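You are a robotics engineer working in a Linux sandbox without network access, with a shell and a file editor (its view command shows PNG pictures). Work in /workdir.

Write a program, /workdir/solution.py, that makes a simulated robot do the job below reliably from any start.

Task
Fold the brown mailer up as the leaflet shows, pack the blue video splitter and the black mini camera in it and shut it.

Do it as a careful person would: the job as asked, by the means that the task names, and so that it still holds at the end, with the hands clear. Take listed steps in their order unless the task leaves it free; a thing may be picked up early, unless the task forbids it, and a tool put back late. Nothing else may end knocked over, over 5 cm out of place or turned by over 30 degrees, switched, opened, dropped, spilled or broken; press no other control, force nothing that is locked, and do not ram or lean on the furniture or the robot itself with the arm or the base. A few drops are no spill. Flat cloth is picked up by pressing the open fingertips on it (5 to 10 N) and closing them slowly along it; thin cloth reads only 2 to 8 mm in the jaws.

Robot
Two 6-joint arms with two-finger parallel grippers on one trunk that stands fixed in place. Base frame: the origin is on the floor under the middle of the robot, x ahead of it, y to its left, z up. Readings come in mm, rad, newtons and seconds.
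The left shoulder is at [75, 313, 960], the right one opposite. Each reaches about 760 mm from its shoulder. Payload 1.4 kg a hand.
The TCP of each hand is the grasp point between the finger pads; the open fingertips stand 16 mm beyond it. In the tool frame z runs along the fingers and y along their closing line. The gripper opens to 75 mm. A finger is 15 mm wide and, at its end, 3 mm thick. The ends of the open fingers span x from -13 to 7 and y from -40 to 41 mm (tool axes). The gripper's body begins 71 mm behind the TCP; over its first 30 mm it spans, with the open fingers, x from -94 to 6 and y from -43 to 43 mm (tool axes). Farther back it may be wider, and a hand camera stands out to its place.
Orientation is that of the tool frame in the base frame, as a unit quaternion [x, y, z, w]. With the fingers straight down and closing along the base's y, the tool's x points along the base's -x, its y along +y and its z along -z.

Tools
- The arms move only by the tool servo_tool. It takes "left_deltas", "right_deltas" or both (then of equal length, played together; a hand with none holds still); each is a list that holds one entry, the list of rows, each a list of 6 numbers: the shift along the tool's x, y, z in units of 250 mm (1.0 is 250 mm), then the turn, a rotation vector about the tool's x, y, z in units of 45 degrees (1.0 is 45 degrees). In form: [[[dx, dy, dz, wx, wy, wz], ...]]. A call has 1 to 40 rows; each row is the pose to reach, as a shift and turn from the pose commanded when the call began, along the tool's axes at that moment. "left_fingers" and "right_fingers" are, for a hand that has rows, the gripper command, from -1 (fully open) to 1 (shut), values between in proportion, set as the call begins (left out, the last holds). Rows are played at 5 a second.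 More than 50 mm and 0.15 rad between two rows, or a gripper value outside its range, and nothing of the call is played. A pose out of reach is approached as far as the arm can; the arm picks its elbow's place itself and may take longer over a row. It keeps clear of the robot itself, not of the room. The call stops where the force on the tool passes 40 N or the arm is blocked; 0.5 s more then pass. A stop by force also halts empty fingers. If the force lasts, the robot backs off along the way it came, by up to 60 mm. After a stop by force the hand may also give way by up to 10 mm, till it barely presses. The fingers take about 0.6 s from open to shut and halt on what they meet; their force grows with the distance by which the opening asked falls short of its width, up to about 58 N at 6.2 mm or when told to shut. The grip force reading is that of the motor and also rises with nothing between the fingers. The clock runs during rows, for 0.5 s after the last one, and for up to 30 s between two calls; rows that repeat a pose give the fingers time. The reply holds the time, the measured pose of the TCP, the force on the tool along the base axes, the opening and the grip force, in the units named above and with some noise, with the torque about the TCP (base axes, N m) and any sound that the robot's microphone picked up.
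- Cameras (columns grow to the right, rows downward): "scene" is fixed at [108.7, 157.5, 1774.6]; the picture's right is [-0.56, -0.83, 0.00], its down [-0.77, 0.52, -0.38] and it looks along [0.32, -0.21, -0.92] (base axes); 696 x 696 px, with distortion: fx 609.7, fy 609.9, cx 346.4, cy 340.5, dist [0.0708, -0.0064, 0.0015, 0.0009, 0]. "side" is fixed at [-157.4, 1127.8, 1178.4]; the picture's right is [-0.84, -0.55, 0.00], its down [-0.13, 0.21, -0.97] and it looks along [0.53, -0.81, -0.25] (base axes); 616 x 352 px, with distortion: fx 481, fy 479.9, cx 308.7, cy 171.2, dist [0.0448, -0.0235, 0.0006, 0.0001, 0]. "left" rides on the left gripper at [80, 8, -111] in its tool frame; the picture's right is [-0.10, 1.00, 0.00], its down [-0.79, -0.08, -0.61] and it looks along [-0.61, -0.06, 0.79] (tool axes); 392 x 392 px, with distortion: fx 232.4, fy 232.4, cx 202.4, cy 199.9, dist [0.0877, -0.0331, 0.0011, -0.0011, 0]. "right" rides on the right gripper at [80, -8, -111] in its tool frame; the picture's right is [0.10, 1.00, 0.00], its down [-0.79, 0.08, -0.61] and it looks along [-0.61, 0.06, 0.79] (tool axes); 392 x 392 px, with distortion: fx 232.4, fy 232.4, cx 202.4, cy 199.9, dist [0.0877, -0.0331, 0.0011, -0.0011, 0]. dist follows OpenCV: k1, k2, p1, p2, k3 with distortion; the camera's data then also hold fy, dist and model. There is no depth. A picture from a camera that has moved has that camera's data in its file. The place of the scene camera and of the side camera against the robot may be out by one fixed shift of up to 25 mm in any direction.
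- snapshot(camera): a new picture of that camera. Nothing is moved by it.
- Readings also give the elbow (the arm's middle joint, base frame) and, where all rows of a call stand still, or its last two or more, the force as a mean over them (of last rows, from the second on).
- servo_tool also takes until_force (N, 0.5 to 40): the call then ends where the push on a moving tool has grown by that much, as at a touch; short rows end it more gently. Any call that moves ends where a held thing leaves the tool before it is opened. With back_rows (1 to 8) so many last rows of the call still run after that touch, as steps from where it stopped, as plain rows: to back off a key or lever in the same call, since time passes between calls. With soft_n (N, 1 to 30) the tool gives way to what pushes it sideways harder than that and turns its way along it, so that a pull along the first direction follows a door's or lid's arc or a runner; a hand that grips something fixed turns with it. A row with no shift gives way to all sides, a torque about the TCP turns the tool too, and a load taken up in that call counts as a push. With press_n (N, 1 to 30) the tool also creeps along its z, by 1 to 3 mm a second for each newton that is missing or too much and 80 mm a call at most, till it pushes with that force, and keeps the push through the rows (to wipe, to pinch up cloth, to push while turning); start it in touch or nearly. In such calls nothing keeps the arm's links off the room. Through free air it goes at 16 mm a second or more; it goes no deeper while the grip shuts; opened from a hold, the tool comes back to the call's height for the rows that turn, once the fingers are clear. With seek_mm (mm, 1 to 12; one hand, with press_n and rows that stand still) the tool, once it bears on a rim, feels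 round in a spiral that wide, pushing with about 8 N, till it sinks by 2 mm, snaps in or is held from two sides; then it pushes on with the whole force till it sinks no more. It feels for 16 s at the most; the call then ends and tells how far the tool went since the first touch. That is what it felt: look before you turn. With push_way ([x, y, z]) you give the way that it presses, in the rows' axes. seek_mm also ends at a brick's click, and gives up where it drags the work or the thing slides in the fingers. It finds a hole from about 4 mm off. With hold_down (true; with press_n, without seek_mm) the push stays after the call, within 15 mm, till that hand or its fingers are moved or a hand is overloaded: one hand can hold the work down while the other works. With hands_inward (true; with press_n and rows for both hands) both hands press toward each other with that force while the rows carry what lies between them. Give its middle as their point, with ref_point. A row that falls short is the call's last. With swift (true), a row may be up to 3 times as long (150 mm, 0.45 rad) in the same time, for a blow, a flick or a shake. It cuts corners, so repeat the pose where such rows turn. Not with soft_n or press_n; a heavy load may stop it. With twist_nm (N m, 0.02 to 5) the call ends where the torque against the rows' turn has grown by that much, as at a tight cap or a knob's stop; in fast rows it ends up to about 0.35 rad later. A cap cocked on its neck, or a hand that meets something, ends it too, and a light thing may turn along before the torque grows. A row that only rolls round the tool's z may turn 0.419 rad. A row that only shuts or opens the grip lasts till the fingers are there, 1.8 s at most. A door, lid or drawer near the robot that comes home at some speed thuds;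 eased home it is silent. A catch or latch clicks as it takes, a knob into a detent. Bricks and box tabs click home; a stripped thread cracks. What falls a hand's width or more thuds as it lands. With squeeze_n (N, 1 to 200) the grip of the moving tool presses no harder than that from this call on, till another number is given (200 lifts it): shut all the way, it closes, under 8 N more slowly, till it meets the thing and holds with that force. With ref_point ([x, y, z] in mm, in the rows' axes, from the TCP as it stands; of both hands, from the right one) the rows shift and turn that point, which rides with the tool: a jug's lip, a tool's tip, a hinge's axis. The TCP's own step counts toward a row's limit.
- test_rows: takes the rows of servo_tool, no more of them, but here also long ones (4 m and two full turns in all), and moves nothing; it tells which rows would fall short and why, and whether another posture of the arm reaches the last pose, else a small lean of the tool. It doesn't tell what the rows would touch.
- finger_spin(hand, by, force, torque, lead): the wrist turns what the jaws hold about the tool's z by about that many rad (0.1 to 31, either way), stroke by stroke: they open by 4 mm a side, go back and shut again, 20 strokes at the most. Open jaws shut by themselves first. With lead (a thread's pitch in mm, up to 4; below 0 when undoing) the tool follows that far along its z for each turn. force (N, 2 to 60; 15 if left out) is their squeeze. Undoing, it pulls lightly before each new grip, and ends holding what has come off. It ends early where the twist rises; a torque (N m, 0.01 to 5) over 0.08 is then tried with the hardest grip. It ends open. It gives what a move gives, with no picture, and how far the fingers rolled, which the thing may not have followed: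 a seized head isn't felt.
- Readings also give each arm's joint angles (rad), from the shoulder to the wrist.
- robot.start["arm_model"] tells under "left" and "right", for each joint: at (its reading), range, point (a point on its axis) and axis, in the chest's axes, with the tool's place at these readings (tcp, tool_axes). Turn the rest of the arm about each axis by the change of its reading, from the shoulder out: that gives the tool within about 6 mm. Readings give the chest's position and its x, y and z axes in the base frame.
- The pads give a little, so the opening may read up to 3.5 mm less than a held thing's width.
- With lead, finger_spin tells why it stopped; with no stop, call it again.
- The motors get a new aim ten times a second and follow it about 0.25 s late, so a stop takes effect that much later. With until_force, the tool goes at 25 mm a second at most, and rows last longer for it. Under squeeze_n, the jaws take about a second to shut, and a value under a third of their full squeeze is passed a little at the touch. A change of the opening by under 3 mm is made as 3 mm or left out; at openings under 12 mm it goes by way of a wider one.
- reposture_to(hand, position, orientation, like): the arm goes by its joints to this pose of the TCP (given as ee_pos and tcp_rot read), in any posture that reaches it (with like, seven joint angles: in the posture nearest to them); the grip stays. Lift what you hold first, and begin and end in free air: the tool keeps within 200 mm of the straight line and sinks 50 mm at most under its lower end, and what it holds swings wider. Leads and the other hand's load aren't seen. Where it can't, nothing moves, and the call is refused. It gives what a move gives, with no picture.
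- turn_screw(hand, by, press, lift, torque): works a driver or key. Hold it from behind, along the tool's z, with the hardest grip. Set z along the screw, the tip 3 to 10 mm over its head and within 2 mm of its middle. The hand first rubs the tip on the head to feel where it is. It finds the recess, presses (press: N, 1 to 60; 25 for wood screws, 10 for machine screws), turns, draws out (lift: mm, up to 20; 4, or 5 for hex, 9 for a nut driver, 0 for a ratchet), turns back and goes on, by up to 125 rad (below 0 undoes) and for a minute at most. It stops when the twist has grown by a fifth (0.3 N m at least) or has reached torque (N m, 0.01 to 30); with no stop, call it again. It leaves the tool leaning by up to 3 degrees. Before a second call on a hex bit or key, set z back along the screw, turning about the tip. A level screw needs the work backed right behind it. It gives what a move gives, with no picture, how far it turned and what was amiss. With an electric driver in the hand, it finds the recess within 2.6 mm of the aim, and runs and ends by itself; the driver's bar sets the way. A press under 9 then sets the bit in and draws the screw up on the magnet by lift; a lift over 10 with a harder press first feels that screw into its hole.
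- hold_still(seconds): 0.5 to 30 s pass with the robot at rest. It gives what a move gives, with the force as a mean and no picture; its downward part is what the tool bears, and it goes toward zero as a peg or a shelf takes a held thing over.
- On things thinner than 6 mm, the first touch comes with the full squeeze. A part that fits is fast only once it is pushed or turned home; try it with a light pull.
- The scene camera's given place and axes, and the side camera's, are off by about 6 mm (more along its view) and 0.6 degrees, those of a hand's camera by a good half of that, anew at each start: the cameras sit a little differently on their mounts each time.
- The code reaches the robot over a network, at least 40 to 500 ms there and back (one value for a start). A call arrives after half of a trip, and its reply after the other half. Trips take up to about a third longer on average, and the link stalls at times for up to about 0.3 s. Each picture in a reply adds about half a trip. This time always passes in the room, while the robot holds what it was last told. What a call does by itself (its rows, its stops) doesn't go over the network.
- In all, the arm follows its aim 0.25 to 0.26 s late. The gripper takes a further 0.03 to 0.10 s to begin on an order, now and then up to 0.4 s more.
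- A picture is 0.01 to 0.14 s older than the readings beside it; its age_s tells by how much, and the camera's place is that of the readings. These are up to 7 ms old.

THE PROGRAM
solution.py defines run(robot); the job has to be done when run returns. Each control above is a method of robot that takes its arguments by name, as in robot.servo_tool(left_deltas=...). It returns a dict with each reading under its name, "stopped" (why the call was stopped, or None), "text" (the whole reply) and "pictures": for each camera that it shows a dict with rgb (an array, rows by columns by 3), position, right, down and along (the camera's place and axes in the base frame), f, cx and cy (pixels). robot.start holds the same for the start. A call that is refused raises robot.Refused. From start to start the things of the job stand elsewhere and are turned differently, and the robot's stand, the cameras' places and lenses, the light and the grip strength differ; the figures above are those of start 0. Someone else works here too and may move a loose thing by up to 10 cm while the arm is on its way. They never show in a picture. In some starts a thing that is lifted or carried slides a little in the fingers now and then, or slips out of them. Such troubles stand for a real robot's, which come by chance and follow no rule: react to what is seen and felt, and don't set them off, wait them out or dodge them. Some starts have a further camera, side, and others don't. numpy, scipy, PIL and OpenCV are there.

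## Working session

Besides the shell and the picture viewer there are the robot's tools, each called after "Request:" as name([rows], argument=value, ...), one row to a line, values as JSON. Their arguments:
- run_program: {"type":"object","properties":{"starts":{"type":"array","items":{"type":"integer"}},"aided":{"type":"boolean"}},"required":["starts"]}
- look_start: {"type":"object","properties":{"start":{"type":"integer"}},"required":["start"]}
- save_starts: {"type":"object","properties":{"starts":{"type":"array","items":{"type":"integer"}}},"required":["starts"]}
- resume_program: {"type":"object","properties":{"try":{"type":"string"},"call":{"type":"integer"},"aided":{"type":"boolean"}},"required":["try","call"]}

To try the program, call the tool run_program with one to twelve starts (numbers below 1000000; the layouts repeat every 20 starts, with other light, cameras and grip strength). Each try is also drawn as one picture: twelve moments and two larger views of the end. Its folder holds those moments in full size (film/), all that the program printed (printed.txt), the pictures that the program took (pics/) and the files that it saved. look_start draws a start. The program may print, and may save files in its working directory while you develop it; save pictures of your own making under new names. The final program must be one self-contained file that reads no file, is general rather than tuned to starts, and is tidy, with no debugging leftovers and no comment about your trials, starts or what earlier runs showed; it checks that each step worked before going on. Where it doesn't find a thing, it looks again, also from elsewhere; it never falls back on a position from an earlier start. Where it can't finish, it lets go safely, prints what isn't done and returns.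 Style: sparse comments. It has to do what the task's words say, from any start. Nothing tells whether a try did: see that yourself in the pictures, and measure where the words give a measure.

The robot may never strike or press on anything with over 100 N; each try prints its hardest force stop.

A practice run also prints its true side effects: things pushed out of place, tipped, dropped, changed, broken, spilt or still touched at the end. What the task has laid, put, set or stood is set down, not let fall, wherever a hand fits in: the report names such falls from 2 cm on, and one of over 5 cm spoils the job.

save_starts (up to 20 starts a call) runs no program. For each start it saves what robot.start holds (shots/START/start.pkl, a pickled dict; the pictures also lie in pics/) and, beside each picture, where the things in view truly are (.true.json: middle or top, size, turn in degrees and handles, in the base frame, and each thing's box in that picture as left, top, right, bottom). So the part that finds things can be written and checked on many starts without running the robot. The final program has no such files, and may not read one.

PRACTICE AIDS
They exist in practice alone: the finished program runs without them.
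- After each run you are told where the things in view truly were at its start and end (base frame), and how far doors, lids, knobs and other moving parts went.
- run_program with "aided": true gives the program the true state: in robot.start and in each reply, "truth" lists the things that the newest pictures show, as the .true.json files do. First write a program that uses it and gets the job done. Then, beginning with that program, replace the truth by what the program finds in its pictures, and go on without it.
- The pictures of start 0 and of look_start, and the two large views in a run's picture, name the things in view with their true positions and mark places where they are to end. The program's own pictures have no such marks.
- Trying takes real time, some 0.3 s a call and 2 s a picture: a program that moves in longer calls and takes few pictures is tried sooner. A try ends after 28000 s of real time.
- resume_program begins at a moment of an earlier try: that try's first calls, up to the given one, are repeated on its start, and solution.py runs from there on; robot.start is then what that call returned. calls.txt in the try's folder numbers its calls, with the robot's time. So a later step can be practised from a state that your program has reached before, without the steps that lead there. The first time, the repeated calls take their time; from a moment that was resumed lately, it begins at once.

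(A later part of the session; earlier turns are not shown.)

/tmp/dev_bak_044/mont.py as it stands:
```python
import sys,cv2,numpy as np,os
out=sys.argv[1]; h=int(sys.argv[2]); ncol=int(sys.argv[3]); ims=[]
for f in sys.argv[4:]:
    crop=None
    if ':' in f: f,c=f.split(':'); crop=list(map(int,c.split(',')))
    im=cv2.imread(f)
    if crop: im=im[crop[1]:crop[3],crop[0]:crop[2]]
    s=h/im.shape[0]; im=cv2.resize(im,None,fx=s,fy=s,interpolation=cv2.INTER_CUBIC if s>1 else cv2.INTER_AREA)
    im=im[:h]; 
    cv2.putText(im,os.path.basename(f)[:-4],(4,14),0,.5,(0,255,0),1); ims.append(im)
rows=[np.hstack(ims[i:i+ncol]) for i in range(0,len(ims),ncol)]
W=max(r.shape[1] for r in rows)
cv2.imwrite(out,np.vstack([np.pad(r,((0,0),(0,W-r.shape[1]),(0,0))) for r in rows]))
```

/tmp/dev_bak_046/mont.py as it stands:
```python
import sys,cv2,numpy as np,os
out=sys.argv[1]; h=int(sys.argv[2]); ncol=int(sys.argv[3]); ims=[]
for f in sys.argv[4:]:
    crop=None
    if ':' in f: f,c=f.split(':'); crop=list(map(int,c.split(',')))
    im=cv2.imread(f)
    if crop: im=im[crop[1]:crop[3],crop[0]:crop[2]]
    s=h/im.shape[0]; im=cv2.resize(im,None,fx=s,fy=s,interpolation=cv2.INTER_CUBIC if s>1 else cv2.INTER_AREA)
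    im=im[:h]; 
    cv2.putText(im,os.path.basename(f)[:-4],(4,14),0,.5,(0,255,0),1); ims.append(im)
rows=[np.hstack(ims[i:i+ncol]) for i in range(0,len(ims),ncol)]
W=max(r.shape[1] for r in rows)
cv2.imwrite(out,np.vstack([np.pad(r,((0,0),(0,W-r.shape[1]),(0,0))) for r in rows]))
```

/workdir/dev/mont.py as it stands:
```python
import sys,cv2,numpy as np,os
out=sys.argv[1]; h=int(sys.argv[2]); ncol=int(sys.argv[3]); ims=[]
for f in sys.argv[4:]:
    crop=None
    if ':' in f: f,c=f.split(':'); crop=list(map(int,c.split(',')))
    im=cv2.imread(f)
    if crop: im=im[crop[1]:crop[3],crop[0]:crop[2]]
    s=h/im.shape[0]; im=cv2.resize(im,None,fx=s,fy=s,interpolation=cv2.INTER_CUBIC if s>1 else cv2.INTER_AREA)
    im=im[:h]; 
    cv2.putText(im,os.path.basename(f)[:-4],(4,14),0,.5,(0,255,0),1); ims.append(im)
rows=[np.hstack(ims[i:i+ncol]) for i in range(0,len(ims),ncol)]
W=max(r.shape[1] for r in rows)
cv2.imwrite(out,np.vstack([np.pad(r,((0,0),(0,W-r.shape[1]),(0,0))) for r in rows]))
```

View /tmp/a.png

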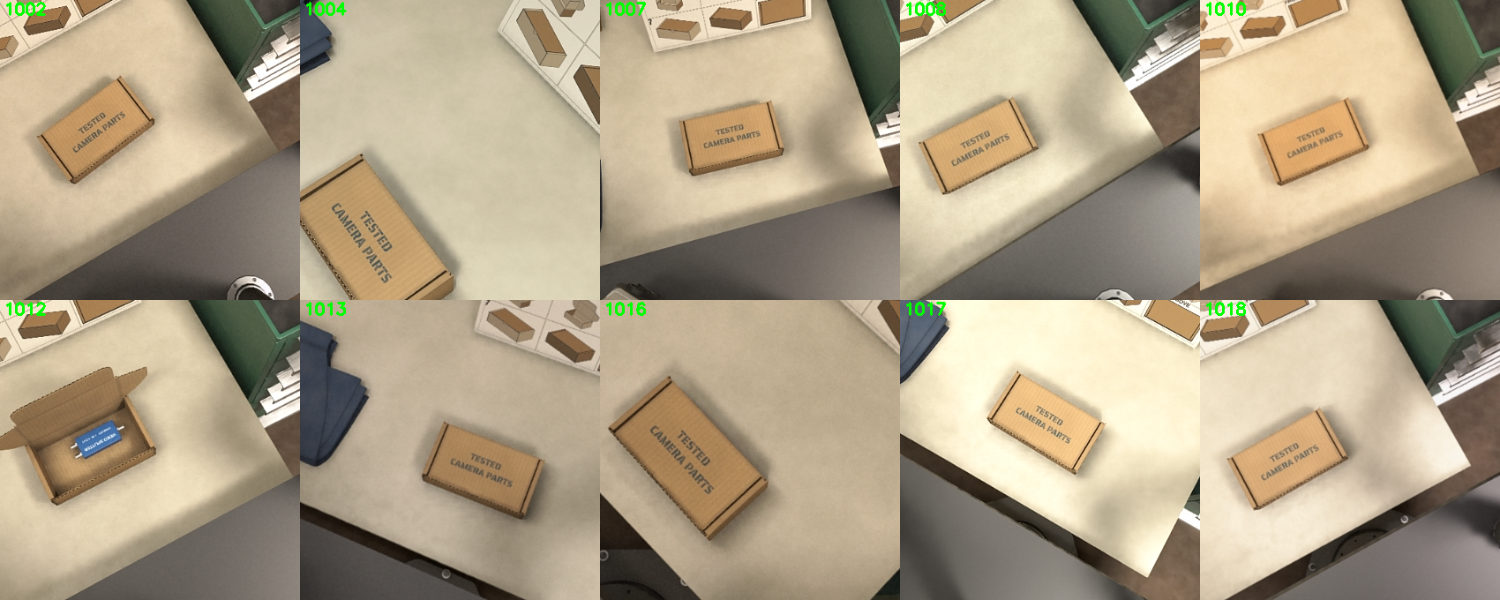

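```bash
cd /workdir; cat dev/p6_lid.py; ls runs/054_start1012 runs/054_start1012/pics | head -100; cat runs/054_start1012/printed.txt
```

```text
# ---------------------------------------------------------------- shutting

HINGE = vec(0, 59, 69.5)
LID, SPAN = 114.3, 68
WING_STATES = (-3, 53), (-3, 40), (8, 50), (23, 25), (38, 10), (25, 87), (40, 87)
LID_STATES = (89, 90), (76, 100), (62, 45), (50, 56), (40, 54), (30, 54)


class Closer(Packer):
    def on_wing(self, h, lid, wing, point):
        """A point given from a wing's crease (out, behind, along), and the wing's turn."""
        s = SIDE[h]
        turn = rx(lid) @ rz(-s * wing)
        return HINGE + 97 * s * U + turn @ (vec(*point) * (s, 1, 1)), turn

    def wing_pose(self, h, wing, back=0):
        p, turn = self.on_wing(h, self.belief.fold('lid'), wing, (36, 0, 72))
        O = turn @ stance(h, 90, 0, 43)
        return p - back * O[:, 2], O

    def crease_wings(self):
        rest = {h: self.belief.fold(h + ' wing') for h in HANDS}
        for h in HANDS:
            self.route(h, *self.world(*self.wing_pose(h, rest[h], 60))[:2], 50)
            self.check(h)
            self.go({h: [self.wing_pose(h, rest[h], 40), self.wing_pose(h, rest[h])]}, step=20)
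            self.pinch(h)
        self.go({h: [self.wing_pose(h, w) for w in np.linspace(rest[h], 55, 4)] for h in HANDS})
        for h in HANDS:
            self.go({h: [self.wing_pose(h, w) for w in (70, 85, 103)]}, rest=2)
            self.go({h: [self.wing_pose(h, w) for w in (80, 55)]})
        self.go({}, {h: 18 for h in HANDS}, rest=1)
        self.go({h: [self.wing_pose(h, 52, 60)] for h in HANDS})
        self.belief.expect({h + ' wing': 50 for h in HANDS}, 6)
        return min(self.measure(h, h + ' wing', 0, 80) for h in HANDS) > 38

    def flap_pose(self, lid, flap, back=0, push=0):
        O = rx(lid + flap) @ stance('left', 90, 0, 40)
        p = HINGE + rx(lid) @ (LID * Z) + rx(lid + flap) @ (-52, 0, 33)
        return p - back * O[:, 2], O, push * rx(lid) @ V

    def watch(self):
        self.go({h: [((150 * SIDE[h], 0, 215), stance(h, 15, 6, 27))] for h in HANDS}, {h: SPAN for h in HANDS}, rest=1)

    def crease_flap(self):
        h, o = 'left', 'right'
        self.take_wall(o)
        self.go({o: [(*self.side_pose(o), -8 * Z)]})
        lean = max(18 - self.belief.fold('flap'), 0)
        lid, flap = self.belief.fold('lid') - .3 * lean, self.belief.fold('flap') + 1.3 * lean
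        self.route(h, *self.world(*self.flap_pose(lid, flap, 65))[:2], 56)
        self.go({h: [self.flap_pose(lid, flap, 45), self.flap_pose(lid, flap)]}, step=20)
        self.pinch(h)
        rolls = (0, 20, 0, 2), (-4, 40, 0, 3), (-12, 60, 0, 4), (-20, 80, 0, 4), (-28, 100, 0, 4), (-33, 113, 0, 4)
        self.go({h: [self.flap_pose(*roll) for roll in rolls if roll[1] > flap]}, rest=2)
        self.go({h: [self.flap_pose(*angles) for angles in ((-20, 85), (-8, 62), (0, 54))], o: [self.side_pose(o)]})
        self.go({}, {h: 22, o: 35}, rest=1)
        self.go({h: [self.flap_pose(0, 54, 60)], o: [self.side_pose(o, 55)]})
        self.belief.expect({'flap': 52, 'lid': 0}, 5)
        self.watch()
        return self.measure(h, 'flap', 0, 66) > 35

    def astride_wing(self, h, lid, wing, height, behind=0, push=NONE):
        """A hand with one fingertip on the wing's outer face and the other behind the lid."""
        s, O = SIDE[h], stance(h, -42, 10, 17) @ ry(.5 * max(lid, 0))
        across = SPAN * O[:, 1] * np.sign(O[1, 1])
        depth = across[1] - behind - np.interp(lid, (0, 25), (6, 2))
        outer = vec(s * (98.5 + depth / np.tan(np.radians(wing))), -depth, height)
        return HINGE + rx(lid) @ (outer + across / 2 - 7 * O[:, 0]), rx(lid) @ O, rx(lid) @ (vec(*push) * (-s, -1, -1))

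    def squeeze_wings(self, *rows):
        self.go({h: [self.astride_wing(h, *row) for row in rows] for h in HANDS}, step=8, rest=1)
        if any((self.tip(h) - self.aim(h)[0])[0] * SIDE[h] > 10 for h in HANDS):
            raise Upset

    def tuck_wings(self):
        self.watch()
        self.belief.expect({'back': 90}, .5)
        lid, wing = np.min([self.choose(h, ('lid', h + ' wing'), WING_STATES) for h in HANDS], 0)
        if lid > 17:
            return wing > 70
        lid = max(lid, -6)
        for h in HANDS:
            p, O, _ = self.astride_wing(h, lid, 36, 86, 9)
            self.go({h: [(p + (25 * SIDE[h], -40, 70), stance(h, 20, 15, 25)), (p + 50 * Z, O)]})
        self.go({h: [self.astride_wing(h, lid, 36, 86, 9)] for h in HANDS}, step=15)
        self.squeeze_wings((lid, 50, 86, 9), (lid, 70, 83, 9, (1.4, 0, .5)))
        self.squeeze_wings((lid, 85, 80, 8, (2.4, 0, 1)), (lid, 100, 77, 7, (3.4, 0, 1.5)))
        for rows in (((lid, 73), (6, 70), (14, 68)), ((22, 68), (30, 69)), ((40, 72), (50, 75))):
            self.squeeze_wings(*((a, 100, height, 0, (3.2, 1.2, 2)) for a, height in rows))
        held = {h: self.astride_wing(h, 50, 100, 75) for h in HANDS}

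        def beside(h, lid, push, out=26):
            return held[h][0] + out * SIDE[h] * U + (rx(lid) - rx(50)) @ (97 * Z), held[h][1], rx(lid) @ vec(0, -1, -.7) * push
        self.go({h: [beside(h, 52, 1.5), beside(h, 60, 2), beside(h, 69, 2)] for h in HANDS}, step=8, rest=10)
        self.go({h: [beside(h, 45, 0), (held[h][0] + (60 * SIDE[h], 0, 85), stance(h, 0, 25, 25))] for h in HANDS}, step=20)
        self.belief.expect({h + ' wing': 87 for h in HANDS}, 4)
        self.belief.expect({'lid': 38}, 8)
        self.see('scene', 40, 10)

    def cage(self, jaws, *rows, rest=1):
        """Moves the left hand with one fingertip on the lid and the other on the flap, tilted back against the lid."""
        def pose(lid, height, tilt, gap=0, ahead=0, down=0):
            turn = rx(max(lid - tilt, -8))
            p = HINGE + rx(lid) @ (12, 1.5 + gap, height) - turn @ V * jaws / 2
            return p, turn @ stance('left', 90, 0, 14), rx(lid) @ (0, -ahead, -down)
        self.go({'left': [pose(*row) for row in rows]}, {'left': jaws}, step=8, rest=rest)

    def felt_flap(self):
        """The flap's angle, from where the fingertips on it and on the lid are."""
        arm = self.arm['left']
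        rear, front = (self.local(arm.tip + s * (arm.width / 2 - 1.5) * arm.R[:, 1]) - HINGE for s in (1, -1))
        _, v, z = rx(np.degrees(np.arctan2(rear[1], rear[2]))) @ front - LID * Z
        return np.degrees(np.arctan2(-v, z)) % 360

    def pin_pose(self, z, force=0):
        """The right fingertips over the side wall, where they hold the mailer down."""
        return (103.5 + .4 * (z - 71), 8, z), stance('right', 0, 10, 30), -force * Z

    def lid_state(self):
        h = 'right'
        if self.parked(h):
            self.route(h, *self.world(*self.pin_pose(150))[:2])
        self.go({h: [self.pin_pose(150), self.pin_pose(125)]}, {h: 0}, rest=1)
        self.belief.expect({side + ' wing': 88 for side in HANDS}, 1)
        return self.choose(h, ('lid', 'flap'), LID_STATES)

    def tuck_flap(self):
        """Squeezes the flap in against the lid, and brings both down behind the front wall."""
        h, lid = 'left', self.belief.fold('lid')
        self.cage(75, (lid, 90, 46, 17), (20 + lid / 2, 66, 50, 1, .5, 5))
        self.cage(75, (43, 60, 49, 0, .3, 7.5))
        self.go({}, {h: 65}, rest=2)
        self.cage(65, (43, 54, 43, 0, 1.8, 5.5))
        for jaws in (56, 51, 46):
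            self.go({}, {h: jaws}, rest=2)
            if self.felt_flap() > 112:
                self.cage(jaws, (55, 54, 37, 0, 5, 5.3), (64, 55, 42, 0, 7, 4.5))
                self.cage(jaws, (74, 58, 64, 0, 7.5, 2))
                self.cage(75, (79, 58, 75, 0, 7, 1.5))
                return self.cage(75, (91, 60, 88, 0, 12), rest=10)

    def shut(self):
        h, o, away = 'left', 'right', ((-90, -20, 215), stance('left', 60, 10, 15))
        lid, flap = self.lid_state()
        if lid > 84:
            self.park(*HANDS)
            return self.measure('scene', 'lid', 50, 95) > 80
        if lid > 56 and flap < 75:
            raise Failed('tuck the flap in')
        self.go({o: [self.pin_pose(z) for z in (85, 76, 71)] + [self.pin_pose(70, 3)]}, step=10, rest=1)
        self.go({o: [self.pin_pose(71, 22)]}, rest=1)
        if self.tip(o)[2] < 55:
            raise Upset
        self.unpark(h)
        self.go({h: [away]}, {h: 75})
        self.cage(75, (min(lid, 46), 118, 46, 32))
        self.check(h)
        if lid > 56:
            self.cage(75, (lid, 85, lid, 25), (lid, 85, lid, 0, 2), (91, 85, 88, 0, 12), rest=25)
        else:
            self.tuck_flap()
        p, O = self.aim(h)
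        self.go({h: [(p, O)]}, {h: 75}, rest=1)
        self.go({h: [(p + 20 * Z, O), ((*p[:2], 200), O), away]}, step=30)
        self.go({o: [self.pin_pose(72)]})
runs/054_start1012:
calls.txt
film
film.png
pics
printed.txt
solution.py

runs/054_start1012/pics:
000_left.json
000_left.png
000_right.json
000_right.png
000_scene.json
000_scene.png
000_side.json
000_side.png
002_scene.json
002_scene.png
003_scene.json
003_scene.png
008_left.json
008_left.png
014_right.json
014_right.png
020_scene.json
020_scene.png
021_scene.json
021_scene.png
027_right.json
027_right.png
036_right.json
036_right.png
041_right.json
041_right.png
046_left.json
046_left.png
055_left.json
055_left.png
060_left.json
060_left.png
064_left.json
064_left.png
071_right.json
071_right.png
100_right.json
100_right.png
106_left.json
106_left.png
110_left.json
110_left.png
116_left.json
116_left.png
122_left.json
122_left.png
126_left.json
126_left.png
134_right.json
134_right.png
138_right.json
138_right.png
142_right.json
142_right.png
152_left.json
152_left.png
156_left.json
156_left.png
160_left.json
160_left.png
169_right.json
169_right.png
184_scene.json
184_scene.png
187_left.json
187_left.png
193_left.json
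193_left.png
215_right.json
215_right.png
220_right.json
220_right.png
243_scene.json
243_scene.png
244_scene.json
244_scene.png
248_right.json
248_right.png
254_right.json
254_right.png
261_right.json
261_right.png
264_scene.json
264_scene.png
265_scene.json
265_scene.png
269_left.json
269_left.png
276_left.json
276_left.png
282_left.json
Stopped at: fold the wings. Not done: fold the wings, fold the flap, tuck the wings in, shut the lid
```

```bash
cd /workdir; cat dev/p3_base.py
```

```text
# ---------------------------------------------------------------- looking and moving in the mailer's frame

SIDE = {'left': -1, 'right': 1}
OTHER = {'left': 'right', 'right': 'left'}
NONE = np.zeros(3)
PARK = {h: vec(200, 470 * SIGN[h], 985) for h in HANDS}
READY = {h: vec(250, 200 * SIGN[h], 985) for h in HANDS}


def stance(h, yaw=0, front=0, out=0):
    """Hand orientation in the mailer's frame: its camera turned from the front outward, leaning to the front and outward."""
    s = SIDE[h]
    return ry(s * out) @ rx(front) @ rz(s * yaw - 90) @ np.diag([1., -1, -1])


def spoke(way, angle):
    return way * np.cos(np.radians(angle)) + Z * np.sin(np.radians(angle))


class Worker:
    def __init__(self, robot):
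        self.body, self.belief = Body(robot), Belief()
        self.arm, self.edge = self.body.arm, 0

    def world(self, p, O, f=NONE, *own):
        origin, turn = self.belief.frame()
        return (origin + turn @ np.array(p, float), turn @ O, (np.reshape(f, (-1, 3)) @ turn.T).ravel(), *own)

    def local(self, p):
        origin, turn = self.belief.frame()
        return (p - origin) @ turn

    def tip(self, h):
        return self.local(self.arm[h].tip)

    def aim(self, h):
        return self.local(self.arm[h].aim[0]), self.belief.frame()[1].T @ self.arm[h].aim[1]

    def go(self, ways, jaws=None, **options):
        return self.body.move({h: [self.world(*w) for w in way] for h, way in ways.items()}, jaws, **options)

    def lean(self, h, points, yaw=0, out=0, least=0):
        """The least lean to the front at which the hand reaches all these points."""
        margin = lambda front: min(ik(h, *self.world(p, stance(h, yaw, front, out))[:2])[1] for p in points)
        leans = range(least, 56, 4)
        return next((a for a in leans if margin(a) > .12), max(leans, key=margin))

    def up(self, h, z=100):
        p, O = self.aim(h)
        return [((p[0], p[1], max(z, p[2])), O)]

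    def see(self, name, shift=0, turn=0, view=None):
        """Takes a picture and fits the mailer to it, allowing for this much shift and turn."""
        belief = self.belief
        view = view or View(self.body.look(name))
        q = self.arm[name].q if name in HANDS else None
        if name in HANDS:
            self.arm[name].anchor()
            belief.reset(slice(ERRORS[name].stop - 6, ERRORS[name].stop), 0, SLACK)
        belief.stir(min(shift, 6) + .5, min(turn, 3) + .3)
        good = lambda fit: len(fit[2]) > max(40, .6 * len(fit[3]))
        fit = belief.match(view, name, q, belief.x)
        if not good(fit) or shift > 6:
            kept, spread = belief.x, belief.P.copy()
            belief.stir(8, 3)
            for guess in belief.sweep(view, name, q, max(shift, 40), max(turn, 14)):
                belief.x = guess
                fit = max(fit, belief.match(view, name, q, guess), key=lambda f: len(f[2]) - 8 * (f is not fit))
            belief.x, belief.P = kept, spread
        if good(fit):
            belief.x, belief.P = fit[:2]
            for h in HANDS:
                self.arm[h].correct(belief.x[ERRORS[h]])
        return good(fit)

    def check(self, h):
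        """Looks from a hand before it touches the mailer, which must be about where it was."""
        before = self.belief.x[POSE].copy()
        if not (self.see(h, 3, 1) or self.see('scene', 110, 25)) or np.abs((self.belief.x[POSE] - before) * (1, 1, 2)).max() > 25:
            raise Upset

    def measure(self, name, panel, low, high):
        """The angle of a fold that may lie anywhere in this range."""
        belief, view = self.belief, View(self.body.look(name))
        self.see(name, 5, 2, view)
        q = self.arm[name].q if name in HANDS else None
        belief.expect({panel: belief.scan(view, name, q, panel, np.arange(low, high + 1, 3.))}, 3)
        if not self.see(name, view=view) and name in HANDS:
            self.see('scene', 110, 25)
            return self.measure('scene', panel, low, high)
        return belief.fold(panel)

    def choose(self, h, panels, states):
        """Looks from a hand, and fits the one of these sets of angles that explains the picture best."""
        belief, view = self.belief, View(self.body.look(h))
        belief.stir(3, 1)

        def fitted(state):
            belief.expect(dict(zip(panels, state)))
            x, _, found, in_sight = belief.match(view, h, self.arm[h].q, belief.x)
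            return 3 * len(found) - 2 * len(in_sight), [x[FOLDS][NAMES.index(panel)] for panel in panels]
        belief.expect(dict(zip(panels, max(map(fitted, states))[1])), 4)
        if not self.see(h, 3, 1, view):
            self.see('scene', 110, 25)
            raise Upset
        return [belief.fold(panel) for panel in panels]

    def parked(self, h):
        return np.linalg.norm(self.arm[h].tip - PARK[h]) < 30

    def unpark(self, *hands):
        self.body.move({h: [(READY[h], DOWN, NONE)] for h in hands if self.parked(h)})

    def survey(self):
        self.body.move({h: [(PARK[h], DOWN, NONE)] for h in HANDS}, {h: 75 for h in HANDS}, rest=1)
        scene = View(self.body.look('scene'))
        for camera in ('scene', 'scene', 'left', 'right'):
            if camera in HANDS:
                self.unpark(*HANDS)
            self.belief.reset(POSE, (370, 0, -90), vec(30, 30, 5))
            if self.see(camera, 180, 60):
                break
        else:
            raise Failed('the mailer was not found')
        for h in HANDS:
            s = SIDE[h]
            self.unpark(h)
            O = stance(h, 0, self.lean(h, [(85 * s, 15, 150)]), 0)
            self.go({h: [((85 * s, 15, 150), O)]}, rest=1)
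            view = View(self.body.look(h))
            self.belief.gauge(view, h, self.arm[h].q, self.arm[h].width)
            if not self.see(h, view=view):
                self.see('scene', 110, 25)
            if h == 'left':
                self.go({h: [((-150, 30, 150), stance(h, 0, 10, 5))]})
        self.edge = scene.table_end(*self.belief.camera(scene, 'scene', None, self.belief.x)) or self.belief.x[1] - 300
        return True

    def rise(self, *hands, z=110):
        self.go({h: self.up(h, z) for h in hands if self.aim(h)[0][2] < z - 30})

    def back_off(self, *hands):
        """Takes the load off these hands, frees what they pinch and draws them back."""
        hands = [h for h in hands if not self.parked(h)]
        for h in hands:
            self.arm[h].halt()
        loose = {h: max(self.arm[h].width + 8, 30) for h in hands if self.arm[h].width > 1 and not self.holds(h)}
        self.go({h: [self.aim(h)] for h in hands}, loose, rest=3)
        self.go({h: [(self.aim(h)[0] - 30 * self.aim(h)[1][:, 2], self.aim(h)[1])] for h in hands}, step=20)
        self.go({h: self.up(h, 140) for h in hands}, step=25, rest=1)

    def insist(self, what, step, *hands, tries=4):
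        """Repeats a step until it reports success."""
        upset = False
        for _ in range(tries):
            try:
                if upset:
                    self.back_off(*hands)
                upset = False
                if step():
                    return
            except Upset:
                upset = True
        raise Failed(what)

    def holds(self, h):
        return 15 < self.arm[h].width < 56 and self.arm[h].grip > 15

    def pinch(self, h, least=1):
        self.go({}, {h: 0}, rest=3)
        if not least < self.arm[h].width < least + 8:
            self.go({}, {h: 40}, rest=2)
            raise Upset

    def pressing(self, u, v, O, force):
        return [((u, v, 100), O), ((u, v, 22), O), ((u, v, 6), O, NONE, 8), ((u, v, 3), O, -force * Z, 8)]
```

```bash
cd /workdir; ls runs/054_start1012/pics | tail -20; sed -n 225,330p runs/054_start1012/calls.txt | cut -c1-260; ls runs/054_start1012/film
```

```text
261_right.json
261_right.png
264_scene.json
264_scene.png
265_scene.json
265_scene.png
269_left.json
269_left.png
276_left.json
276_left.png
282_left.json
282_left.png
288_left.json
288_left.png
295_left.json
295_left.png
305_left.json
305_left.png
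314_left.json
314_left.png
225 374.8 s snapshot
226 378.6 s servo_tool
227 380.8 s servo_tool
228 380.9 s snapshot
229 381.8 s snapshot
230 384.5 s servo_tool
231 390.9 s servo_tool
232 392.1 s hold_still
233 392.3 s snapshot
234 395.1 s servo_tool
235 396.7 s servo_tool
236 398.1 s servo_tool
237 405.2 s servo_tool
238 406.4 s hold_still
239 406.5 s snapshot
240 408.6 s servo_tool
241 409.6 s servo_tool
242 410.6 s servo_tool
243 412.1 s servo_tool
244 413.3 s hold_still
245 413.4 s snapshot
246 414.5 s servo_tool
247 417.5 s servo_tool
248 419.0 s servo_tool
249 421.2 s servo_tool
250 422.4 s hold_still
251 422.5 s snapshot
252 426.7 s servo_tool
253 428.9 s servo_tool
254 430.9 s servo_tool
255 436.2 s servo_tool
256 437.4 s hold_still
257 437.5 s snapshot
258 440.2 s servo_tool
259 442.0 s servo_tool
260 443.6 s servo_tool
261 445.1 s servo_tool
262 446.3 s servo_tool
263 447.3 s servo_tool
264 449.1 s servo_tool
265 450.4 s hold_still
266 450.5 s snapshot
267 452.9 s servo_tool
268 454.7 s servo_tool
269 456.1 s servo_tool
270 457.6 s servo_tool
271 458.6 s servo_tool
272 459.6 s servo_tool
273 461.3 s servo_tool
274 462.5 s hold_still
275 462.6 s snapshot
276 465.1 s servo_tool
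277 466.9 s servo_tool
278 468.4 s servo_tool
279 469.8 s servo_tool
280 470.8 s servo_tool
281 471.9 s servo_tool
282 476.5 s servo_tool
283 478.7 s servo_tool
00_0s.png
01_14s.png
02_42s.png
03_68s.png
04_92s.png
05_136s.png
06_172s.png
07_245s.png
08_303s.png
09_348s.png
10_450s.png
11_479s.png
```

```bash
cd /workdir; P=runs/054_start1012; python3 dev/mont.py /tmp/a.png 392 4 $P/pics/264_scene.png $P/pics/269_left.png $P/pics/276_left.png $P/pics/282_left.png $P/pics/288_left.png $P/pics/295_left.png $P/pics/305_left.png $P/pics/314_left.png; python3 dev/mont.py /tmp/b.png 700 2 $P/film/10_450s.png $P/film/11_479s.png; ls -la $P/pics | tail -20
```

```text
-rw-r--r-- 1 agent agent    273 Jan  1  1970 261_right.json
-rw-r--r-- 1 agent agent 185751 Jan  1  1970 261_right.png
-rw-r--r-- 1 agent agent    270 Jan  1  1970 264_scene.json
-rw-r--r-- 1 agent agent 677518 Jan  1  1970 264_scene.png
-rw-r--r-- 1 agent agent    270 Jan  1  1970 265_scene.json
-rw-r--r-- 1 agent agent 677565 Jan  1  1970 265_scene.png
-rw-r--r-- 1 agent agent    271 Jan  1  1970 269_left.json
-rw-r--r-- 1 agent agent 216438 Jan  1  1970 269_left.png
-rw-r--r-- 1 agent agent    277 Jan  1  1970 276_left.json
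-rw-r--r-- 1 agent agent 220697 Jan  1  1970 276_left.png
-rw-r--r-- 1 agent agent    275 Jan  1  1970 282_left.json
-rw-r--r-- 1 agent agent 218810 Jan  1  1970 282_left.png
-rw-r--r-- 1 agent agent    277 Jan  1  1970 288_left.json
-rw-r--r-- 1 agent agent 221626 Jan  1  1970 288_left.png
-rw-r--r-- 1 agent agent    278 Jan  1  1970 295_left.json
-rw-r--r-- 1 agent agent 230187 Jan  1  1970 295_left.png
-rw-r--r-- 1 agent agent    277 Jan  1  1970 305_left.json
-rw-r--r-- 1 agent agent 233567 Jan  1  1970 305_left.png
-rw-r--r-- 1 agent agent    278 Jan  1  1970 314_left.json
-rw-r--r-- 1 agent agent 233416 Jan  1  1970 314_left.png
```

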